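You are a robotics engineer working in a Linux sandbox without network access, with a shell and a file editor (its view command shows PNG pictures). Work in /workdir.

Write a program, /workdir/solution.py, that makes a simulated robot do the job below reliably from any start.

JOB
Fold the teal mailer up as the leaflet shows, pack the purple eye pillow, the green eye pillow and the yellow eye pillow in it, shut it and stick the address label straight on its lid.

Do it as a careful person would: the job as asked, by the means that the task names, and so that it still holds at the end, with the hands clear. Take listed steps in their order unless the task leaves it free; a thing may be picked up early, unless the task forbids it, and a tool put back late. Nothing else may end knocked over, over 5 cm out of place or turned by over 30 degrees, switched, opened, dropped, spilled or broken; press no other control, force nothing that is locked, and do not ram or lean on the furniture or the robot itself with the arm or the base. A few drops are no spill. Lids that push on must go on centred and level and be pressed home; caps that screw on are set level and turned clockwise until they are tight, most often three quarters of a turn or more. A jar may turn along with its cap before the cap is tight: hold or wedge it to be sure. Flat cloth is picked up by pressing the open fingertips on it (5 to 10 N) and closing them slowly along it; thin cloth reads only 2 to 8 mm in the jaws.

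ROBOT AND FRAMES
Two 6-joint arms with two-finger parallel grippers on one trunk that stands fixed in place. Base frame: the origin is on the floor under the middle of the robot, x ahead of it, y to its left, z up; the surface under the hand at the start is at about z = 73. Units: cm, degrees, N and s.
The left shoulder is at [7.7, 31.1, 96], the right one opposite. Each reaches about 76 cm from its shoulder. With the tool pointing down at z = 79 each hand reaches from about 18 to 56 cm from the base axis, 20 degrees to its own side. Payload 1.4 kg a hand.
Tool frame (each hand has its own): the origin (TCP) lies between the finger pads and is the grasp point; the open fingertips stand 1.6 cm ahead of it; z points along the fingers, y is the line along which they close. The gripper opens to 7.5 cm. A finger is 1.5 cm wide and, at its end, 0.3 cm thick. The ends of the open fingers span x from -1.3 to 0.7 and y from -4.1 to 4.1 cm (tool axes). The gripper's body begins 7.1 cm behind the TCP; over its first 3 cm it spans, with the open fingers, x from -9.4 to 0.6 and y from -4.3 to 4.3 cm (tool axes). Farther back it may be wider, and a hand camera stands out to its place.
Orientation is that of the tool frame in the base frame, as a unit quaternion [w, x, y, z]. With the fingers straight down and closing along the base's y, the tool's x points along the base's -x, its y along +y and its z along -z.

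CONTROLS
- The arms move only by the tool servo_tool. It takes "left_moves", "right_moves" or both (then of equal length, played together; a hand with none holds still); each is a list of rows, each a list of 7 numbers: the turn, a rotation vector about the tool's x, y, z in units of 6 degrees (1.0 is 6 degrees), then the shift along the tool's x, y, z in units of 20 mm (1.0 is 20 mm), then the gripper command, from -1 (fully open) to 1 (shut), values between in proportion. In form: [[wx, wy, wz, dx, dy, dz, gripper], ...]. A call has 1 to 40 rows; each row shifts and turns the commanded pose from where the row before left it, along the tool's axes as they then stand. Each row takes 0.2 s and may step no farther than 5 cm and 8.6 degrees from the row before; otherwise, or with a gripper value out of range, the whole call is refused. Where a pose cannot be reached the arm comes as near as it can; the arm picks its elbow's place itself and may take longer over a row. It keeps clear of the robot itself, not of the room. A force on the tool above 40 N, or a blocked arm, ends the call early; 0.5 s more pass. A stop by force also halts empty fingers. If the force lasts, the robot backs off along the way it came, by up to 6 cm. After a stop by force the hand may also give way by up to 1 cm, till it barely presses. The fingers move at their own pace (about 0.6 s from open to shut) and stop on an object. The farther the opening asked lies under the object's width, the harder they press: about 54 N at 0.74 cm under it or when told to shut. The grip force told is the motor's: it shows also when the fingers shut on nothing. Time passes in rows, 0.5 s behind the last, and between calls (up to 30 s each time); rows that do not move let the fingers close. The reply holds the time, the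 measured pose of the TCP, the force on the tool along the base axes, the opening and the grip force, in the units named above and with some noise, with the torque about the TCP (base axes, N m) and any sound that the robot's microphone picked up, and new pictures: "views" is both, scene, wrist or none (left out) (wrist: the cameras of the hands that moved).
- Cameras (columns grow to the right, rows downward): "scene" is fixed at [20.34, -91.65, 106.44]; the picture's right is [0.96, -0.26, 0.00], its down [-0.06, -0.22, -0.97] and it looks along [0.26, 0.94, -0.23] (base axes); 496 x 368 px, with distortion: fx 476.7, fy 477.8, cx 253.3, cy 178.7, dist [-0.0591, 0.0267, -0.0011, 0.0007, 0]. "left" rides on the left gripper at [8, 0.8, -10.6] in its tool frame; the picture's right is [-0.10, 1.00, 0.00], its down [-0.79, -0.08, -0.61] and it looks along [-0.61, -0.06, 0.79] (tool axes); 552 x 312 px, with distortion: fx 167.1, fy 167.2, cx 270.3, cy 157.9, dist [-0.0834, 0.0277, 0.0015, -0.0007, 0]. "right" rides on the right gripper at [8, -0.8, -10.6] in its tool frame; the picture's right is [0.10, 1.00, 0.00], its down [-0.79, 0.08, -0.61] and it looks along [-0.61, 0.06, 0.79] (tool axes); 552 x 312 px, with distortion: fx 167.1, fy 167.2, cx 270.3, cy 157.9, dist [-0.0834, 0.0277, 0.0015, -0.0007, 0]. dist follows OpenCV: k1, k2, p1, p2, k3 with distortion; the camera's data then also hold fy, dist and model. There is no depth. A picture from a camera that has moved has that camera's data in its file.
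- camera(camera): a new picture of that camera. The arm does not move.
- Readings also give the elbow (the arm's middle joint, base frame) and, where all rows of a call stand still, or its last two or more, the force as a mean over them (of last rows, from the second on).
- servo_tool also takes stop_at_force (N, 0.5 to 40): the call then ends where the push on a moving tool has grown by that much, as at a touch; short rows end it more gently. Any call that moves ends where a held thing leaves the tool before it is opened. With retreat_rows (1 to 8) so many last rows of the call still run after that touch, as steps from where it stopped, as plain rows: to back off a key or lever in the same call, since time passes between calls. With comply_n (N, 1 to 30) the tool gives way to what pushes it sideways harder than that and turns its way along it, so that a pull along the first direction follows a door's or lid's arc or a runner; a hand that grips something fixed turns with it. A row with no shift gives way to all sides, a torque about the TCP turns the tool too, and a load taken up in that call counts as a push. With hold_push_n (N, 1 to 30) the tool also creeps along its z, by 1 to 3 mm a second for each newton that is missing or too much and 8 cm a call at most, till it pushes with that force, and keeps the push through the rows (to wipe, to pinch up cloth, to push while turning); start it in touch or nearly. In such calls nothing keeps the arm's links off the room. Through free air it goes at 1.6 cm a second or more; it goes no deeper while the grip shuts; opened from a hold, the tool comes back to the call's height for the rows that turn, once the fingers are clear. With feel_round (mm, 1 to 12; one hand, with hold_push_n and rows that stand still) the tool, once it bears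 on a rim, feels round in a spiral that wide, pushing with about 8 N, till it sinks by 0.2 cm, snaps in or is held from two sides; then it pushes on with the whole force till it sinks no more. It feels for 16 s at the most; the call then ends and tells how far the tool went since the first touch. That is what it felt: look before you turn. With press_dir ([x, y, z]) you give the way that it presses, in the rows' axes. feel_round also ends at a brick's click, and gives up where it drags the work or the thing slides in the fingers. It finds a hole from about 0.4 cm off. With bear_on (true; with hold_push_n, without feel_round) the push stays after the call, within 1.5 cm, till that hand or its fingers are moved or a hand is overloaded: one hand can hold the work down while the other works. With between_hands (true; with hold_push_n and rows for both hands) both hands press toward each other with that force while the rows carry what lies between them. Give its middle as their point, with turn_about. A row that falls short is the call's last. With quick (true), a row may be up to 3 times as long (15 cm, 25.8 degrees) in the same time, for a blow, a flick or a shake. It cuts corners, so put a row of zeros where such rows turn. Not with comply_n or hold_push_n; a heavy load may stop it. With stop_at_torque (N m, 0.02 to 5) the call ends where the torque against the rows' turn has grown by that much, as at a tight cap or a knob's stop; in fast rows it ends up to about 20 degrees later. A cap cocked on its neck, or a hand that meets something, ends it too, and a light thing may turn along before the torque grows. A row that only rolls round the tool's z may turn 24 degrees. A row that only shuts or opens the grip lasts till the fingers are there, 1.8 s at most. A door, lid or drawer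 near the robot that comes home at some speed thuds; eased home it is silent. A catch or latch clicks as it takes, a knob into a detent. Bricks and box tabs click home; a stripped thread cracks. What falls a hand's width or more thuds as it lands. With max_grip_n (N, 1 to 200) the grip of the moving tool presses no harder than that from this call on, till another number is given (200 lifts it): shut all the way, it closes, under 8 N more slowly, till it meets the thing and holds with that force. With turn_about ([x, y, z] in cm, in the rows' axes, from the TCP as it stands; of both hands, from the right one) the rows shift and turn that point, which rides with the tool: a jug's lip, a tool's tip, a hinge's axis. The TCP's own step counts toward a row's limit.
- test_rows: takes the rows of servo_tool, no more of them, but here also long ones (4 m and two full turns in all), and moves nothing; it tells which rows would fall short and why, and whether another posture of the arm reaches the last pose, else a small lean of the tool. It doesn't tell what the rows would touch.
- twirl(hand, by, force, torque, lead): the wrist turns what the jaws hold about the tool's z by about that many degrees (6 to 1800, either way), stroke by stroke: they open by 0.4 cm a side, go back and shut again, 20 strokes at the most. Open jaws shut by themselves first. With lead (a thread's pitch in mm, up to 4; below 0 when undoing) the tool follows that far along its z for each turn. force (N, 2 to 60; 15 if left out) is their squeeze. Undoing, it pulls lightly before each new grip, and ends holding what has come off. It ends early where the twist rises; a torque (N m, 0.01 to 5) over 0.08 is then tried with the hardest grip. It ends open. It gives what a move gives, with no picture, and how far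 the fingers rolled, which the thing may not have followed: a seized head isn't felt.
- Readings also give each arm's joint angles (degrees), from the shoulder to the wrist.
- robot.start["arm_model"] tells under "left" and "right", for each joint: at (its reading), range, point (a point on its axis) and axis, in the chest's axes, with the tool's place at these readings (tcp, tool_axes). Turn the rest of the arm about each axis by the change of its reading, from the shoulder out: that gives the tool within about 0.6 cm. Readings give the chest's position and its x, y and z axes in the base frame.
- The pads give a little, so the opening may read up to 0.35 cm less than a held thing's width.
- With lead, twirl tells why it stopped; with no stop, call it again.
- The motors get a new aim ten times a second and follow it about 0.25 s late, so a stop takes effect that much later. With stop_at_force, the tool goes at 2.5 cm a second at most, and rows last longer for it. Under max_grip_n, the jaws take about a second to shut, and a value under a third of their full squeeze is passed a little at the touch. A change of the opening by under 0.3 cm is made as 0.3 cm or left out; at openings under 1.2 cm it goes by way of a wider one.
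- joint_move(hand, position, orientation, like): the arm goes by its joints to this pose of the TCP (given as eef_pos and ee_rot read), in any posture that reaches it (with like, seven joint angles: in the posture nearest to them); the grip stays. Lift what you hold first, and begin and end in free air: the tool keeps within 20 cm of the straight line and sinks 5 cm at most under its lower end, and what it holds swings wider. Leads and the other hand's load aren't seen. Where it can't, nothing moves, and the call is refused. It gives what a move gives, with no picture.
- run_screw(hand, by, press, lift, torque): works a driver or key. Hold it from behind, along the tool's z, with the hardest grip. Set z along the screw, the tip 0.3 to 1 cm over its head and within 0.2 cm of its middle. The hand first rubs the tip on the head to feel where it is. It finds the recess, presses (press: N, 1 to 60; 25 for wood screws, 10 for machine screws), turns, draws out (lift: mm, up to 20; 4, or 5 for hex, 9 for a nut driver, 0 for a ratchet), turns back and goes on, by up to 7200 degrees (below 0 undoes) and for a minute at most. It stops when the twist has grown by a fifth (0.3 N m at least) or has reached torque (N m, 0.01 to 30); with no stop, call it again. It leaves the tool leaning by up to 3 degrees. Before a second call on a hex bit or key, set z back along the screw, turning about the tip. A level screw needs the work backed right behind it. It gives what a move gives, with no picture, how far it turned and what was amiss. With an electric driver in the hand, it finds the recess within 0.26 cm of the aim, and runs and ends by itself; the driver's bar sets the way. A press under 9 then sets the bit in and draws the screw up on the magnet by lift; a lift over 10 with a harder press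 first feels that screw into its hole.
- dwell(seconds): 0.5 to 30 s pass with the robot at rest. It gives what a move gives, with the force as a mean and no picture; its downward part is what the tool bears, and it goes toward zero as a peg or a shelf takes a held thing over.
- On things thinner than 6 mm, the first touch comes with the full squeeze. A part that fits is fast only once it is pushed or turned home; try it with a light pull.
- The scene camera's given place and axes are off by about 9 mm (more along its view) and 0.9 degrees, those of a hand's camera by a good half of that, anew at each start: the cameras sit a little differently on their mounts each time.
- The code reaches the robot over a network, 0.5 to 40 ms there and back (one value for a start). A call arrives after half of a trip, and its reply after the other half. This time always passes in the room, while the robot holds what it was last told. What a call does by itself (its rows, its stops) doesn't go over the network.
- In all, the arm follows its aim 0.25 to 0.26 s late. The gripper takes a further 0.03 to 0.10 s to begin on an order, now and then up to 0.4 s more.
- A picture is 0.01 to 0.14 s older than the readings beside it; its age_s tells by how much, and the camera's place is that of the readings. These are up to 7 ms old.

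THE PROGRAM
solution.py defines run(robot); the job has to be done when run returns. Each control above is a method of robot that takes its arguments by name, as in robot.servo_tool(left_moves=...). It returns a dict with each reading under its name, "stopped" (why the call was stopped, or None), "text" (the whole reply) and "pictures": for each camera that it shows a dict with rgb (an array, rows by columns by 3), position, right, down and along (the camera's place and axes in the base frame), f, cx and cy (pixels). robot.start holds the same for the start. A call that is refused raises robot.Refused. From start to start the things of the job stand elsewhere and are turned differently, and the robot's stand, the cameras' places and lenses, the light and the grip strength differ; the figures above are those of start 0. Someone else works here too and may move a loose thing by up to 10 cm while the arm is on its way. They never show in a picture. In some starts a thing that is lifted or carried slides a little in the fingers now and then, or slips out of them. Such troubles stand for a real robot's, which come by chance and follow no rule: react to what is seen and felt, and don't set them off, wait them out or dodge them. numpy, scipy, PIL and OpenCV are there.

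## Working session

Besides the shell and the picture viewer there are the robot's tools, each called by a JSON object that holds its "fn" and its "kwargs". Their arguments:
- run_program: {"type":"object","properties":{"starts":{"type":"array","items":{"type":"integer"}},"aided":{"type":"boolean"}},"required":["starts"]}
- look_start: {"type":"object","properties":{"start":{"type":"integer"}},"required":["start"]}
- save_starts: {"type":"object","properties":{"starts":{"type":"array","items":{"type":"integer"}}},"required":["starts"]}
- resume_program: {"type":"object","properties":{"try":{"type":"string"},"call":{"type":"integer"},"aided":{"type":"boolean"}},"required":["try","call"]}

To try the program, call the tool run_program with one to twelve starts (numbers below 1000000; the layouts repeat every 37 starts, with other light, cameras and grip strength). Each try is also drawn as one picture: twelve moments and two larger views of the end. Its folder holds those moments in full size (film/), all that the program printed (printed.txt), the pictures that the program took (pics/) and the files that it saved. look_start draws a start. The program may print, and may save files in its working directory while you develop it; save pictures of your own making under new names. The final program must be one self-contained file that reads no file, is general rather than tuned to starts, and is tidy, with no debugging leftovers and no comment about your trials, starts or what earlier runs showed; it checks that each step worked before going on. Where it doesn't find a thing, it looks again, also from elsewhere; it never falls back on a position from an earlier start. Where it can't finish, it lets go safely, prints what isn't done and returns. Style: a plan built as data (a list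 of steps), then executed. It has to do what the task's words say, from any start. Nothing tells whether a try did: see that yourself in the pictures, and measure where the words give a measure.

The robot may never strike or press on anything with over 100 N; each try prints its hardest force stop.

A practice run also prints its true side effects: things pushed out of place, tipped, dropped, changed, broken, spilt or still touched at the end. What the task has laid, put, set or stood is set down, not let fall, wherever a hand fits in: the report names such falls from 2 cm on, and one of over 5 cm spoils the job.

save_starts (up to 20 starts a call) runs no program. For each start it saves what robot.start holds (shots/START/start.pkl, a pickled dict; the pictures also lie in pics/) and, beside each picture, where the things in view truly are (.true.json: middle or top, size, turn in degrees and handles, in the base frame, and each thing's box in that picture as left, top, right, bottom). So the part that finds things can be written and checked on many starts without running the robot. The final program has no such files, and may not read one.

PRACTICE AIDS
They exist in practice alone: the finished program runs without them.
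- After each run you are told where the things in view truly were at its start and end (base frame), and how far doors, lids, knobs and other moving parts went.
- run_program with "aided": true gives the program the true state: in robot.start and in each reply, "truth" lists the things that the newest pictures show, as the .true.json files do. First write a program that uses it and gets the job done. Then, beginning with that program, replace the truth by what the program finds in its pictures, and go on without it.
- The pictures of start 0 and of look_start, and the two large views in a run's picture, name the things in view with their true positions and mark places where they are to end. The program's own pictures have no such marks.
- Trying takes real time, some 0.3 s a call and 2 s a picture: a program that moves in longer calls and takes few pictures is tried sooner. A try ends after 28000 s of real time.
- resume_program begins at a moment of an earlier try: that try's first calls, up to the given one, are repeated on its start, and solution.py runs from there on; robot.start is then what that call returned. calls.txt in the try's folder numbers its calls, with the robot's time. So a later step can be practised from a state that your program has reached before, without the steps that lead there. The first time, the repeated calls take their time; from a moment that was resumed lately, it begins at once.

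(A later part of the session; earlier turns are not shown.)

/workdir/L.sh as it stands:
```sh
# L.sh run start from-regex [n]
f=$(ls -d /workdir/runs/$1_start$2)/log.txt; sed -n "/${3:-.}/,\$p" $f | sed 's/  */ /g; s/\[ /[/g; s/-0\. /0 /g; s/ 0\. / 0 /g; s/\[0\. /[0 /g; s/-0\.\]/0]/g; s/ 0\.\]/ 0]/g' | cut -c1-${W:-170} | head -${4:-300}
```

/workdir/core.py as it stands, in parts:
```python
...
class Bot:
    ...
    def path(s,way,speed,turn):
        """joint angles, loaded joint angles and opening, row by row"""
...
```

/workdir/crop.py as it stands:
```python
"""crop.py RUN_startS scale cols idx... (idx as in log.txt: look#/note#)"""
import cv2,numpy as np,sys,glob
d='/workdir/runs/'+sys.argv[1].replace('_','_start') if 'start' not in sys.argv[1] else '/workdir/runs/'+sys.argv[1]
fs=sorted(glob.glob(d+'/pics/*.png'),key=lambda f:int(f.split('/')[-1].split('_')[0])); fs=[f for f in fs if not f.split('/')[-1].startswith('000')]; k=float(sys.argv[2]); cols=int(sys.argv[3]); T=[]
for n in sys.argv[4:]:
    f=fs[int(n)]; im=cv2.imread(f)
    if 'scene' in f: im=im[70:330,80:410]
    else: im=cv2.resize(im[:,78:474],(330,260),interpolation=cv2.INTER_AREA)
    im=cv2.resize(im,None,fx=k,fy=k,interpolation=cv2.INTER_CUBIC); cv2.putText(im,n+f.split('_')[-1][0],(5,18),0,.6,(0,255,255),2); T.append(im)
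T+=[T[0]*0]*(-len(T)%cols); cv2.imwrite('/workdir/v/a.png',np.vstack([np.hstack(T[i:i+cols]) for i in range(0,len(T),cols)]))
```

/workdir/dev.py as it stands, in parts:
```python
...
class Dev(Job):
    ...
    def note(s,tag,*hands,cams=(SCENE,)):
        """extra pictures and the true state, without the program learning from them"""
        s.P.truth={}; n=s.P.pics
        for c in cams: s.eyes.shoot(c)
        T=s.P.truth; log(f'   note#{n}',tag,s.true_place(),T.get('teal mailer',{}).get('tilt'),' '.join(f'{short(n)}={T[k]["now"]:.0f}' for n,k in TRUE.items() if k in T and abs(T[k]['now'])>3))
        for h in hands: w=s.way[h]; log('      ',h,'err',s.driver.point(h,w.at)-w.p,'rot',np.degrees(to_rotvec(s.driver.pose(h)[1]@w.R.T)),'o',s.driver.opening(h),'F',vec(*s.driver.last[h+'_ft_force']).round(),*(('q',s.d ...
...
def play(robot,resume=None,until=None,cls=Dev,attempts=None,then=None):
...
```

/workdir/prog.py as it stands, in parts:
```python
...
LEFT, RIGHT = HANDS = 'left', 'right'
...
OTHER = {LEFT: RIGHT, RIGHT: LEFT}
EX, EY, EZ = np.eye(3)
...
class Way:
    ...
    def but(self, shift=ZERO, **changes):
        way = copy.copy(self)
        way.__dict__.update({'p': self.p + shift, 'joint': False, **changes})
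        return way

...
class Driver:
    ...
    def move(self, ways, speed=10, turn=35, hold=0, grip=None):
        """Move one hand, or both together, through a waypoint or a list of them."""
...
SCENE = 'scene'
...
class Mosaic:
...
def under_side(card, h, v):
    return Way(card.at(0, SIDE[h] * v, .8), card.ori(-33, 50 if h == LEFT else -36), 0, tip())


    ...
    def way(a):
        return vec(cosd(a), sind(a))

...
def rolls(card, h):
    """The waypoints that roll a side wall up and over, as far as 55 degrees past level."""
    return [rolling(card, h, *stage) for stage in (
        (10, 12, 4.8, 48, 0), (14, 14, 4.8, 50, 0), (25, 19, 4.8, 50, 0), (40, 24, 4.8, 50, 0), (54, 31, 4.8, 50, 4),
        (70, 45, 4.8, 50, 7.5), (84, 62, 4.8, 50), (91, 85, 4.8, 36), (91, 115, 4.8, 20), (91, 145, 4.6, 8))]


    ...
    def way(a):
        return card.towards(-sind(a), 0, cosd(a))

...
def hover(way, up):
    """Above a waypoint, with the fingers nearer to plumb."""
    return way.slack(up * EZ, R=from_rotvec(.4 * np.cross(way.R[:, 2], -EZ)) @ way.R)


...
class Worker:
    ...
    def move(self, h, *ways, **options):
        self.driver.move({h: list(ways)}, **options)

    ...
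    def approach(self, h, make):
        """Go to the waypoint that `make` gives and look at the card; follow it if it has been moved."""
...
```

```bash
cd /workdir; sh L.sh 089 30 ' 6\.0' 22; cat src/8a* | sed -n 1,125p
```

```text
[149] t=244 6.0 raise_front
 look#53 l 330/5 [40.8 0 -1. ] err [0 0 -0.4] back=83 Lbe=-12 Lw=11 Ri=30(33) 
 pinch True [5.82, 5.82, 5.82, 5.82]
 look#55 l 317/5 [40.7 0.1 -1.5] err [0 -0.1 -0.9] back=81 Lfe=14 Lbe=-12 Lw=11 Ri=29(33) 
 look#57 r 305/5 [40.7 0.1 -1.4] err [0 0 -0.8] back=81 Lfe=14 Rbe=-12 Rw=-2 
 pin err [-0.8 -0.2 -0.4]
 look#59 l 315/4 [40.7 0.2 -1.5] err [0 0 -0.9] back=81 Lfe=14 Rbe=-12 Ri=29(34) 
 look#61 l 350/5 [40.9 0.1 -2.7] err [-0.1 -0.1 -0.1] front=33 back=81 Lfe=19 Rbe=-12 Rw=-2 
 gaps [0.21]
[180] t=292 7.0 clamp_front
 look#63 r 293/6 [41. 0.2 -2.7] err [0 -0.1 -0.1] front=33 Lfe=19 Ri=29(34) Rw=-2 
 STOP stopped in row 5 (right hand): the force on the tool passed its limit of 13
 TROUBLE stopped in row 5 (right hand): the force on the tool passed its limit at 40 N (the readings are from after the stop); the commanded pose is now the measured one 
 note#65 trouble [41.3 0.3 -3.6] 0 front=48 back=80 Lfe=19 Rbe=-12 Ri=29
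 RECOVER
 look#68 lr 487/4 [40.1 -1.7 -1.2] err [0 0 -0.7] Lfe=18 Lw=11 Ri=29 
[199] t=319 7.0 clamp_front
 look#71 r 265/3 [40. -1.6 -1.1] err [-0.1 0 -0.6] front=41 Lfe=18 Lw=11 Ri=29 
 STOP stopped in row 5 (right hand): the force on the tool passed its limit of 13
 TROUBLE stopped in row 5 (right hand): the force on the tool passed its limit at 40 N (the readings are from after the stop); the commanded pose is now the measured one 
 note#73 trouble [40.1 -1.6 -1.6] 0 front=50 back=74 Lfe=18 Rbe=-8 Ri=29
GAVE UP 331 s real
# ---------------------------------------------------------------- finding the things and making room

# Joint angles, alike for both arms, from which the hand cameras see the table in many different ways.
SURVEY = [(0, 21, 112, 69, 40, -85), (26, 42, 83, 15, 42, -79), (11, 19, 141, -41, 70, -100),
          (63, 19, 138, -35, 144, -43), (26, 4, 123, 54, 113, -95), (61, 49, 84, 74, 141, -70),
          (9, 19, 143, -24, 36, 101), (62, 6, 102, 55, 111, 58), (33, 63, 36, 80, 51, 33), (-4, 46, 68, 82, 71, 38)]
UPRIGHT = {'front': 90, 'back': 90}
ROLLED = {h: {f'{h} {name}': 90 for name in ('outer', 'top', 'inner', 'front ear', 'back ear')} for h in HANDS}
TRAY = {**UPRIGHT, **ROLLED[LEFT], **ROLLED[RIGHT]}
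# For each part of the work: its waypoints, the creases that are bent by then, and the x that suit it, best first.
PARTS = {'flat': (flat_work, {}, (37, 35.5, 34, 32.5)),
         'front': (front_work, {'back': 70}, (41, 42.5, 39.5)),
         RIGHT: (lambda card: side_work(card, RIGHT), UPRIGHT, (41, 39.5, 42.5)),
         LEFT: (lambda card: side_work(card, LEFT), {**UPRIGHT, **ROLLED[RIGHT]}, (41, 39.5, 42.5)),
         'pack': (pack_work, TRAY, (39.5, 41, 38)),
         'lid': (lid_work, TRAY, (48, 46.5, 45)),
         'shut': (shut_work, TRAY, (43.5, 45, 42))}


def balls_round(points, radius):
    return np.c_[points, np.full(len(points), radius)]


class Surveyor(Worker):
    """Finds the things and decides where each part of the work is done."""

    def survey(self):
        """Picture the flat card from many sides and calibrate the arms and cameras on it."""
        self.card, self.blocks = None, {'things': Block((45, 0, TABLE + 3), 0, (60, 140, 10), 0)}
        self.home(*HANDS)
        shots = [self.eyes.shoot(camera) for camera in (SCENE, *HANDS)]
        for h in HANDS:
            for q in SURVEY:
                self.go(h, Way(*self.arm[h].true(vec(*q), np.zeros(len(ERROR_SPREAD)))))
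                shots.append(self.eyes.shoot(h))
            self.home(h)
        shots += [self.eyes.shoot(camera) for camera in (*HANDS, SCENE)]
        self.eyes.reset()
        card = find_flat([self.eyes.view(shot) for shot in shots[-3:]])
        self.require(card, 'the mailer is not in sight')
        card, agree = self.eyes.calibrate(shots[::-1], card)
        counts = [sum(a for shot, a in zip(shots[::-1], agree) if shot.camera == h) for h in HANDS]
        self.require(min(sum(agree[:3]), sum(agree[-3:])) >= 2 and min(counts) >= 8, 'the pictures do not agree')
        self.find_things([self.eyes.view(shot) for shot in shots], card)

    def scan(self, h):
        """Views of the table on the side of a hand."""
        views = []
        for x, y, tilt, lean in ((30, 22, 0, 0), (34, 40, -15, 0), (46, 38, -35, -5), (46, 16, -35, 5)):
            self.go(h, Way(vec(x, SIDE[h] * y, 95), Card(0, 0, 0).ori(tilt, SIDE[h] * lean)))
            views += self.views(h)
        return views

    def seek(self, name, views=()):
        """Find a pillow or the label anywhere on its side of the table, from other places if need be."""
        for _ in range(3):
            if views and name == 'label':
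                found = find_label(views, vec(50, -36, TABLE + FEEDER[2]), 30)
            else:
                found = views and find_pillow(views, name, vec(44, 22, TABLE + PILLOW[2] / 2), 38)
            if found:
                return found
            views = self.scan(RIGHT if name == 'label' else LEFT)
        raise Trouble(f'the {name} {"" if name == "label" else "pillow "}is not in sight')

    def find_things(self, views, card):
        blocks = {name: self.seek(name, views) for name in (*COLOURS, 'label')}
        leftmost = max(blocks[colour].centre[1] for colour in COLOURS)
        reach = max(card.cloud()[:, 0].max() + 1, 65)
        blocks.update(feeder=feeder_under(blocks['label']), leaflet=Block((reach + 10.3, -2, 83), 0, (20, 44, 20), 0),
                      foam=find_foam(views) or Block((40, leftmost + 12, TABLE + 2), 0, FOAM))
        self.card, self.blocks = card, blocks

    def fixed(self):
        return {name: block for name, block in self.blocks.items() if name not in COLOURS}

    def crowding(self, part, places):
        """How much room the card and the hands lack for a part of the work, with the card at each place."""
        work, angles, _ = PARTS[part]
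        card, turns, shifts = Card(0, 0, 0).copy(angles=angles), rot(EZ, places[:, 2]), places[:, None] * (1, 1, 0)
        points = card.cloud()[::5] @ flip(turns) + shifts
        lack = sum(4 * np.maximum(1.5 - block.distance(points).min(1), 0) ** 2 for block in self.fixed().values())
        for h, ways in work(card).items():
            p = np.array([way.point() for way in ways]) @ flip(turns) + shifts
            R = turns[:, None] @ np.array([way.R for way in ways])
            Q = self.arm[h].solve(p.reshape(-1, 3), R.reshape(-1, 3, 3))
            room = clearance(self.arm[h].balls(Q, 2), blocks=self.fixed())
            room['table'] = np.minimum(Arm.margin(Q) - 4, (Q[:, 2] - 40) / 2) / 4
            lack = lack + (np.maximum(.5 - np.array(list(room.values())), 0) ** 2).sum(0).reshape(len(p), -1).sum(1)
        return lack

    def choose_sites(self):
        """The folding keeps to the right of the room that the pillows need."""
        last = None
        for part, (_, _, xs) in PARTS.items():
            places = vec(*itertools.product(xs, range(-14, 15, 2), (0, -8, 8, -16)))
            x, y, yaw = places.T
            liked = min(self.blocks['foam'].centre[1] - 50, 1) if part not in ('pack', 'lid', 'shut') else 1
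            cost = .03 * (x - xs[0]) ** 2 + .006 * (y - liked) ** 2 + .004 * yaw ** 2
            cost += .3 * (places != last).any(1) + (0 if last is None else .004 * (yaw - last[2]) ** 2)
            last = self.sites[part] = places[(self.crowding(part, places) + cost).argmin()]

    def needed_room(self):
        """Balls that fill what the card and the left hand will take up low over the table."""
        cards, balls = [self.card.copy((self.card.place() + self.sites['flat']) / 2)], []
        for part in ('flat', 'front', RIGHT, LEFT):
            work, angles, _ = PARTS[part]
            cards.append(Card(*self.sites[part]).copy(angles=angles))
            for way in work(cards[-1])[LEFT]:
                balls.append(np.column_stack(self.arm[LEFT].balls(self.arm[LEFT].joints(way), way.o)[:2]))
        balls = np.vstack(balls + [balls_round(card.cloud(), .8) for card in cards])
        return balls[balls[:, 2] - balls[:, 3] < TABLE + 4]

    def parking(self, colour, balls):
        """Free places for a pillow, best first, each with the room that it leaves to the balls."""
        others = [block for name, block in self.blocks.items() if name != colour]
        points, spots = self.card.cloud(), []
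        for x, y, yaw in itertools.product(np.arange(35, 57., 1.5), np.arange(14, 52., 2), (90, 0)):
            spot = Block((x + 2 * (yaw == 0), y, TABLE + PILLOW[2] / 2), yaw, PILLOW, 0)
            rim = spot.centre + vec(*itertools.product((-6, -3, 0, 3, 6), (-4.2, 0, 4.2), (0,))) @ spot.R.T
            if (min(block.distance(rim).min() for block in others) > .7 and spot.distance(points).min() > 1.5
                    and y < self.blocks['foam'].centre[1]):
                spots.append((min((spot.distance(balls[:, :3]) - balls[:, 3]).min(), 1.5), spot))
        return sorted(spots, key=lambda found: .06 * found[1].centre[0] + .2 * (found[1].yaw == 0) - found[0])
```

```bash
cd /workdir; sh L.sh 089 27 ' 7\.3' 60 | cut -c1-190
```

```text
[227] t=360 7.3 tap_back
 look#84 l 241/23 [40.3 1.7 -6.7] err [0.1 0.8 0.2] front=87 Lbe=84(88) Lw=10 Ri=28(33) off [-0.2 0.1 -0.2]
 look#86 l 247/21 [40.4 1.9 -6.3] err [0.2 0.9 -0.3] front=87 Lbe=84(89) Lw=10 Ri=28(35) 
[236] t=372 7.4 hold_ears
 look#88 l 240/29 [40.3 1.6 -6.7] err [0.1 0.6 -0.7] front=87 Lfe=85(90) Lbe=84(89) Lw=10 Ri=28(36) 
 STOP stopped in row 4 (left hand): the force on the tool passed its limit a of 5
 TROUBLE stopped in row 4 (left hand): the force on the tool passed its limit at 40 N (the readings are from after the stop); the commanded pose is now the measured one [
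 note#90 trouble [40.3 1. -5.9] 0 front=86 Lfe=88 Lbe=88 Lw=11
 RECOVER
 look#93 lr 511/8 [41.2 0.3 -3.6] err [0.1 0.2 0.4] Lfe=78 Lbe=84 Lw=11 Ri=28 
[263] t=407 7.0 clamp_front
 look#96 r 262/5 [41.2 0.5 -3.5] err [0.1 0.4 0.5] front=50 Lfe=78 Ri=28 
 gaps [0.22]
[270] t=418 7.1 fold_ear left back
[270] t=418 7.2 fold_ear left front
[270] t=418 7.3 tap_back
 look#98 l 219/15 [40.7 0.7 -4.1] err [0.1 0.6 -0.2] front=87 Lbe=83 Lw=11 Ri=28 off [-0.2 0 -0.1]
 look#100 l 223/24 [40.7 0.7 -3.6] err [0.2 0.6 0.3] front=86 Lbe=83 Lw=11 Ri=28 
[279] t=428 7.4 hold_ears
 look#102 l 224/27 [40.6 0.4 -3.8] err [0.1 0.2 0.2] front=86 Lfe=78 Lbe=83 Lw=11 Ri=28 
 gaps [0.22]
[293] t=451 7.5 fold_ear right back
 look#104 r 285/37 [40.9 4.1 2.2] err [0 0.1 0.1] front=85 back=92 Lfe=87 Lbe=87(92) Lw=11 Rbe=-11 
 look#106 r 254/33 [41. 4.2 2.5] err [0 0.3 0.4] back=92 Lfe=87 Lbe=87(93) Lw=11 Rbe=88 
[300] t=462 7.6 fold_ear right front
 look#108 r 294/29 [41. 4.2 2.6] err [0 0.3 0.6] front=85 back=92 Lfe=87 Lbe=87(94) Lw=11 
 look#110 r 301/26 [40.9 4.1 2.4] err [0.1 0.1 0.3] front=85 Lfe=87 Lbe=87(95) Rfe=88 Rbe=87 
[307] t=471 7.7 roll_side right
 look#112 r 237/4 [40.9 4.3 2.5] err [0.1 0.3 0.5] front=85 back=92 Lfe=87 Lbe=87(96) Lw=11 Ri=28 
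[314] t=484 7.8 latch_side right
 TROUBLE the right hand does not hold the side wall [5.94]
 note#114 trouble [41.5 4.3 4.1] 0 Lfe=87 Lbe=88 Rfe=89 Rbe=90 Ro=86 Ri=68 Rw=-3
GAVE UP 551 s real
```

```bash
cd /workdir; python3 crop.py 089_27 1.5 3 90 91 88 114 116 112; grep -n "" runs/089_start27/calls.txt | sed -n '308,320p' | cut -c1-200; grep -n -A28 "def roll" ops.py | head -120
```

```text
308:308 473.2 s servo_tool
309:309 473.2 s camera
310:310 473.3 s camera
311:311 475.6 s servo_tool
312:312 477.6 s servo_tool
313:313 480.1 s servo_tool
314:314 483.8 s servo_tool
315:315 486.3 s servo_tool
316:316 486.3 s camera
317:317 486.4 s camera
318:318 486.4 s camera
186:    def roll_at(s,h,a,B,d,lean,o=None,u=1.5):
187-        """the inner finger on the inner wall, d from its crease; with no opening given, the outer finger bears the outer wall"""
188-        k=SIDE[h]; e=lambda a:A(cosd(a),sind(a)); t=ramp(B,0,0,40,9,100,16,150,25,180,70); g=a+B; n=e(g+90)
189-        arm=6.53*e(a)+.68*e(a+t)+d*e(g); p=A(10.8,.15)+arm-.33*n; F=n*crease(a,13)/max(arm@e(g),8)
190-        if a>80: F=A(ramp(g,140,-1.5,180,-2,255,-1),min(n[1]*(crease(B-t,13)/d+.7),-.5))
191-        if o is None: o=max((.15-(p-A(10.8,.15))@e(a-90))/(e(-lean)@e(a-90))-.15,.9)
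192-        return W(s.box.P(u,k*p[0],p[1]),s.ori(ramp(g,205,-33,255,-42),k*lean),o,tip(-k*(o/2+.15)),s.box.D(0,k*F[0],F[1]),card={'outer'+N[h]:a,'top'+N[h]:t,'inner'+N[h]:B-t})
193-    def tipped(s,h,a):
194-        """the holding hand's pose with the far side of the box raised by a degrees"""
195-        w=s.b.way[h]; k=SIDE[h]; c=s.box.P(0,k*10.8); r=rot(s.box.D(-k,0),a); return w.but(p=c+r@(w.p-c),R=r@w.R,F=-3*EZ)
196:    def roll(s,h,scoop=False):
197-        b=s.b; P=s.box.P; k=SIDE[h]; s.tag='roll'; at=lambda *a:s.roll_at(h,*a); C=('scene',); g=OTHER[h]; held=b.way[g]
198-        w=W(P(0,k*25.7,.8),s.ori(-33,k*(50 if scoop else 36)),0,tip()); s.go(**{h:hover(w,9)})
199-        if scoop: b.move(**{g:[held.but(F=-3*EZ),s.tipped(g,7)]},turn=15)
200-        b.move(**{h:[w,w.but(p=P(0,k*22.6,.8))]}); s.see('under',hands=HANDS)
201-        b.move(**{g:[held.but(F=-3*EZ),held],h:[at(10,12,4.8,48,0),at(14,14,4.8,50,0)]},turn=15)
202-        b.move(**{h:[at(25,19,4.8,50,0),at(40,24,4.8,50,0),at(54,31,4.8,50,4),at(70,45,4.8,50,7.5)]},speed=8); s.see('up',C,hands=[h])
203-        b.move(**{h:[at(84,62,4.8,50),at(91,85,4.8,36)]},speed=5); s.see('level',C,hands=[h])
204-        b.move(**{h:[at(91,115,4.8,20)]},speed=5); s.see('205',C,hands=[h])
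205-        b.move(**{h:[at(91,145,4.6,8)]},speed=5); s.see('235',C,hands=[h])
206-        s.latch(h)
207-    def latch(s,h):
208-        b=s.b; P=s.box.P; k=SIDE[h]; C=('scene',); n=b.clicks; at=lambda o,z:W(P(1.9,k*11,z),s.ori(-44),o,tip(k*o/2))
209-        b.move(**{h:[at(2.6,3.2),at(1.7,3.5),at(0,3.8).but(p=P(1.9,k*10.5,3.8))]},hold=4,max_grip_n=35,speed=2); s.see('shut',C,hands=[h])
210-        w=W(P(-4.3,k*10.46,7.2),s.ori(-47),1.3,A(.6,0,-7.1)); b.move(**{h:[b.way[h].but(o=1.3)]},hold=1); b.move(**{h:w},speed=4); s.see('eased',C,hands=[h]); w=w.but(o=0,F=-20*EZ)
211-        for i in range(3):
212-            if b.clicks>n or s.mock: break
213-            b.move(**{h:[w.but(o=b.way[h].o)]},hold=1); b.move(**{h:w.but(o=1.3)},hold=2); s.see('eased',C,hands=[h])
214-            if b.clicks==n: b.move(**{h:w},hold=4); s.see('shut',C,hands=[h])
215-        b.move(**{h:w.but(d=.8*EZ,o=b.way[h].o,F=O3)}); b.move(**{h:w.but(d=.8*EZ,o=2.5,F=O3)},hold=2,max_grip_n=200); s.see('open',C,hands=[h])
216-    def hold_wall(s,h):
217-        b=s.b; w=W(s.box.P(1.5,SIDE[h]*10.46,1.0),s.ori(-38),2.5,tip()); b.move(**{h:[w.but(d=1*EZ),w]}); b.move(**{h:w.but(o=0,F=-8*EZ)},hold=3,max_grip_n=200); s.see('held',hands=[h])
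218-    def both_ears(s,h,a):
219-        """pinch the tips of both ears and draw them down to the base: that holds both walls upright"""
220-        b=s.b; k=SIDE[h]; s.tag='ears'
221-        def at(a,o=0,F=0,dv=0): return W(s.box.on('bear'+N[h],7.85,k*15.6,back=a,**{'bear'+N[h]:90})+s.box.D(0,k*dv),s.ori(ramp(a,70,-52,91,-40)),o,tip(),-F*EZ,card={'back':a})
222-        w=at(a,5,dv=.5); s.go(**{h:w.but(d=s.box.D(-2,0,9))}); b.move(**{h:[w.but(d=s.box.D(-1,0,4)),w]}); b.settle(h,.2); s.see('round',('scene',h),[h])
223-        b.move(**{h:at(a,1.3)},hold=2); b.move(**{h:at(a)},hold=6,max_grip_n=8); s.see('pinched',hands=[h])
224-        for x in np.linspace(a,91,4)[1:]: b.move(**{h:at(x,F=4)},speed=3,hold=1); s.see('drawn',hands=[h])
```

View /workdir/v/a.png

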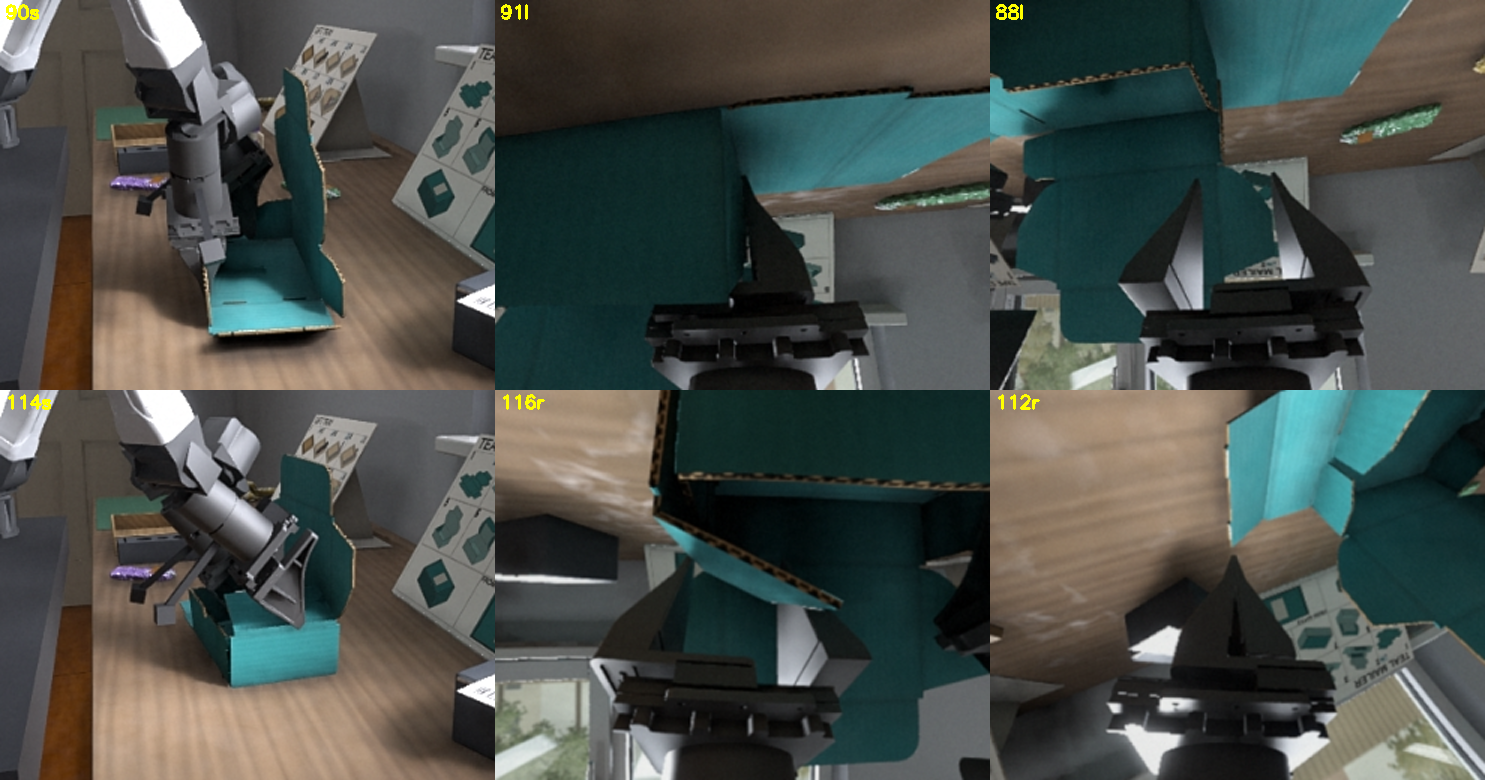

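```bash
cd /workdir; cat > solution.py <<'E'
import sys; sys.path.insert(0,'/workdir')
from dev import *
def then(s):
    h=RIGHT; g, held = OTHER[h], s.way[OTHER[h]]
    s.approach(h, lambda: hover(under_side(s.card, h, 25.7), 9))
    card, ways = s.card, rolls(s.card, h)
    s.move(h, under_side(card, h, 25.7), under_side(card, h, 22.6)); s.note('under',h,cams=(SCENE,h))
    s.driver.move({g: [held.but(F=-3 * EZ), held], h: ways[:2]}, turn=15); s.note('2',h,cams=(SCENE,h))
    s.move(h, *ways[2:4], speed=8); s.note('4',h,cams=(SCENE,h))
    for i in range(4,10):
        s.move(h, ways[i], speed=5); s.note(str(i),h,cams=(SCENE,h))
def run(robot): play(robot,resume=('089_start27',307),then=then)
E
```

```text
(no output)
```

{"fn": "resume_program", "kwargs": {"try": "089_start27", "call": 307, "aided": true}}

```text
start 27: the program ran to its end; ended at 487 s after 30 calls; force stops 1, the hardest at 40 N; side effects: order box is still touched; order box left front ear is still touched; order box left back ear is still touched; order box right side is still touched; order box right roll is still touched; order box right inner is still touched; picture: runs/090_start27/film.png
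truly, at the start (base frame, cm): teal mailer middle [32.0, 13.1, 73.1], turned -92.0 degrees; eye pillow middle [29.2, 44.8, 73.9], turned -113.0 degrees; teal mailer inside top [32.4, 13.1, 73.3], turned -92.0 degrees; eye pillow middle [58.1, 33.1, 73.9], turned -156.0 degrees; eye pillow middle [45.4, 41.1, 73.9], turned -178.0 degrees; address label middle [58.6, -29.9, 80.5], turned -68.0 degrees; teal mailer right outer wall middle [31.4, -1.0, 73.1], turned to 0.0 degrees (shut 90.0, open 0.0); teal mailer right wall top middle [31.3, -4.6, 73.1], turned to 0.0 degrees (shut 90.0, open 0.0); teal mailer left inner wall middle [32.8, 34.3, 73.1], turned to 0.0 degrees (shut 90.0, open 0.0); teal mailer right front ear middle [21.7, 0.0, 73.1], turned to -0.0 degrees (shut 90.0, open 0.0); teal mailer right inner wall middle [31.2, -8.1, 73.1], turned to 0.0 degrees (shut 90.0, open 0.0); teal mailer left wall top middle [32.7, 30.8, 73.1], turned to 0.0 degrees (shut 90.0, open 0.0); teal mailer left outer wall middle [32.5, 27.2, 73.1], turned to 0.0 degrees (shut 90.0, open 0.0); teal mailer left front ear middle [22.7, 27.0, 73.1], turned to -0.0 degrees (shut 90.0, open 0.0); teal mailer right back ear middle [41.2, -0.7, 73.1], turned to 0.0 degrees (shut 90.0, open 0.0); teal mailer front wall middle [22.1, 13.5, 73.1], turned to 0.0 degrees (shut 90.0, open 0.0)
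truly, at the end (base frame, cm): teal mailer middle [41.9, 4.4, 73.1], turned -86.0 degrees; eye pillow middle [29.2, 44.8, 73.9], turned -113.0 degrees; teal mailer inside top [42.3, 4.5, 73.3], turned -86.0 degrees; eye pillow middle [58.1, 33.1, 73.9], turned -156.0 degrees; eye pillow middle [45.4, 41.1, 73.9], turned -178.0 degrees; address label middle [58.6, -29.9, 80.5], turned -68.0 degrees; teal mailer right inner wall middle [42.5, -3.7, 81.9], turned to 72.3 degrees (shut 90.0, open 0.0); teal mailer right wall top middle [42.7, -6.4, 80.0], turned to -11.0 degrees (shut 90.0, open 0.0); teal mailer left outer wall middle [40.8, 18.5, 73.2], turned to 0.0 degrees (shut 90.0, open 0.0); teal mailer left back ear middle [44.6, 15.3, 76.2], turned to 87.5 degrees (shut 90.0, open 0.0); teal mailer left front ear middle [37.1, 14.8, 76.5], turned to 86.8 degrees (shut 90.0, open 0.0); teal mailer right outer wall middle [42.7, -6.4, 76.4], turned to 89.9 degrees (shut 90.0, open 0.0); teal mailer right back ear middle [46.2, -5.8, 76.2], turned to 89.6 degrees (shut 90.0, open 0.0); teal mailer left wall top middle [40.5, 22.1, 73.2], turned to 0.0 degrees (shut 90.0, open 0.0); teal mailer right front ear middle [38.8, -6.3, 76.5], turned to 89.6 degrees (shut 90.0, open 0.0); teal mailer right lid wing middle [49.5, -7.1, 86.3], turned to -4.2 degrees (shut 90.0, open 0.0)
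truly, parts that move: teal mailer right outer wall turns from 90 (shut) to 0 (open) degrees: 0 at the start, -0.3 to 90.4 on the way, 89.9 at the end; teal mailer right wall top turns from 90 (shut) to 0 (open) degrees: 0 at the start, -16.6 to 9.9 on the way, -11 at the end; teal mailer left inner wall turns from 90 (shut) to 0 (open) degrees: 0 at the start, -0.3 to 0 on the way, -0.1 at the end; teal mailer right front ear turns from 90 (shut) to 0 (open) degrees: -0 at the start, -0 to 167 on the way, 89.6 at the end; teal mailer right inner wall turns from 90 (shut) to 0 (open) degrees: 0 at the start, 0 to 72.3 on the way, 72.3 at the end; teal mailer left wall top turns from 90 (shut) to 0 (open) degrees: 0 at the start, -0.2 to 0 on the way, 0 at the end; teal mailer left outer wall turns from 90 (shut) to 0 (open) degrees: 0 at the start, 0 to 0.7 on the way, 0 at the end; teal mailer left front ear turns from 90 (shut) to 0 (open) degrees: -0 at the start, -0 to 162.3 on the way, 86.8 at the end
```

```bash
cd /workdir; sh L.sh 090 27 . 40; ls runs/090_start27/pics | head -30 | tr '\n' ' '
```

```text
 look#0 r 236/5 [40.9 4.2 2.5] err [0.1 0.3 0.5] front=85 back=92 Lfe=87 Lbe=87(96) Lw=11 Ri=28 
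 note#2 under [40.9 3.9 2.1] 0 back=92 Lfe=87 Lbe=87 Lw=11 Ri=30
 right err [0 -0.2 -0.1] rot [-0.6 0.1 -0.6] o 0.0 F [0 -1. 0]
 note#4 2 [40.9 3.9 2.1] 0 back=92 Lfe=87 Lbe=87 Lw=11 Ro=5 Ri=32
 right err [0 -0.2 0 ] rot [-0.1 -0.4 -0.4] o 0.0 F [1. 0 -1.]
 note#6 4 [41. 3.9 2.1] 0 Lfe=87 Lbe=87 Rbe=88 Ro=23 Rt=8 Ri=46
 right err [-0.2 -0.2 -0.3] rot [-0.9 0.1 -0.5] o 0.0 F [0 -1. -1.]
 note#8 4 [41. 3.9 2.1] 0 Lfe=87 Lbe=87 Rbe=88 Ro=38 Rt=10 Ri=52
 right err [-0.2 -0.1 -0.1] rot [-0.2 0.4 -0.3] o 4.0 F [0 -1. -1.]
 note#10 5 [41. 3.9 2.1] 0 Lfe=87 Lbe=87 Rfe=88 Rbe=88 Ro=33 Rt=6 Ri=39
 right err [0.3 -0.8 -0.5] rot [-1.5 -0.3 -1.5] o 7.51 F [-1. -4. 2.]
 note#12 6 [41.3 4.2 4.1] 0 Lfe=87 Lbe=88 Rfe=89 Rbe=90 Ro=86 Ri=21 Rw=-4
 right err [0.9 0.3 1.8] rot [1.3 -3.2 0.1] o 5.86 F [-4. -3. 9.]
 note#14 7 [41.4 4.3 4.1] 0 Lfe=87 Lbe=88 Rfe=90 Rbe=91 Ro=90 Ri=34 Rw=-6
 right err [0.9 0.4 2.7] rot [2.6 -3.7 1.3] o 6.35 F [-7. -8. 15.]
 note#16 8 [41.5 4.3 4.1] 0 Lfe=87 Lbe=88 Rfe=90 Rbe=91 Ro=90 Rt=-17 Ri=67 Rw=-4
 right err [0.9 1. 3.3] rot [1.3 -4.1 2.4] o 6.1 F [-10. -7. 21.]
 note#18 9 [41.5 4.3 4.1] 0 Lfe=87 Lbe=88 Rfe=90 Rbe=90 Ro=90 Rt=-11 Ri=72 Rw=-4
 right err [1.1 1.7 4. ] rot [2.7 -4.3 1.1] o 6.05 F [-10. -4. 22.]
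347_scene.json 347_scene.png 349_right.json 349_right.png 350_scene.json 350_scene.png 352_scene.json 352_scene.png 353_right.json 353_right.png 355_scene.json 355_scene.png 356_right.json 356_right.png 358_scene.json 358_scene.png 359_right.json 359_right.png 361_scene.json 361_scene.png 362_right.json 362_right.png 364_scene.json 364_scene.png 365_right.json 365_right.png 367_scene.json 367_scene.png 368_right.json 368_right.png 
```

```bash
cd /workdir; python3 crop.py 090_27 1.1 4 6 8 10 12 7 9 11 13
```

```text
(no output)
```

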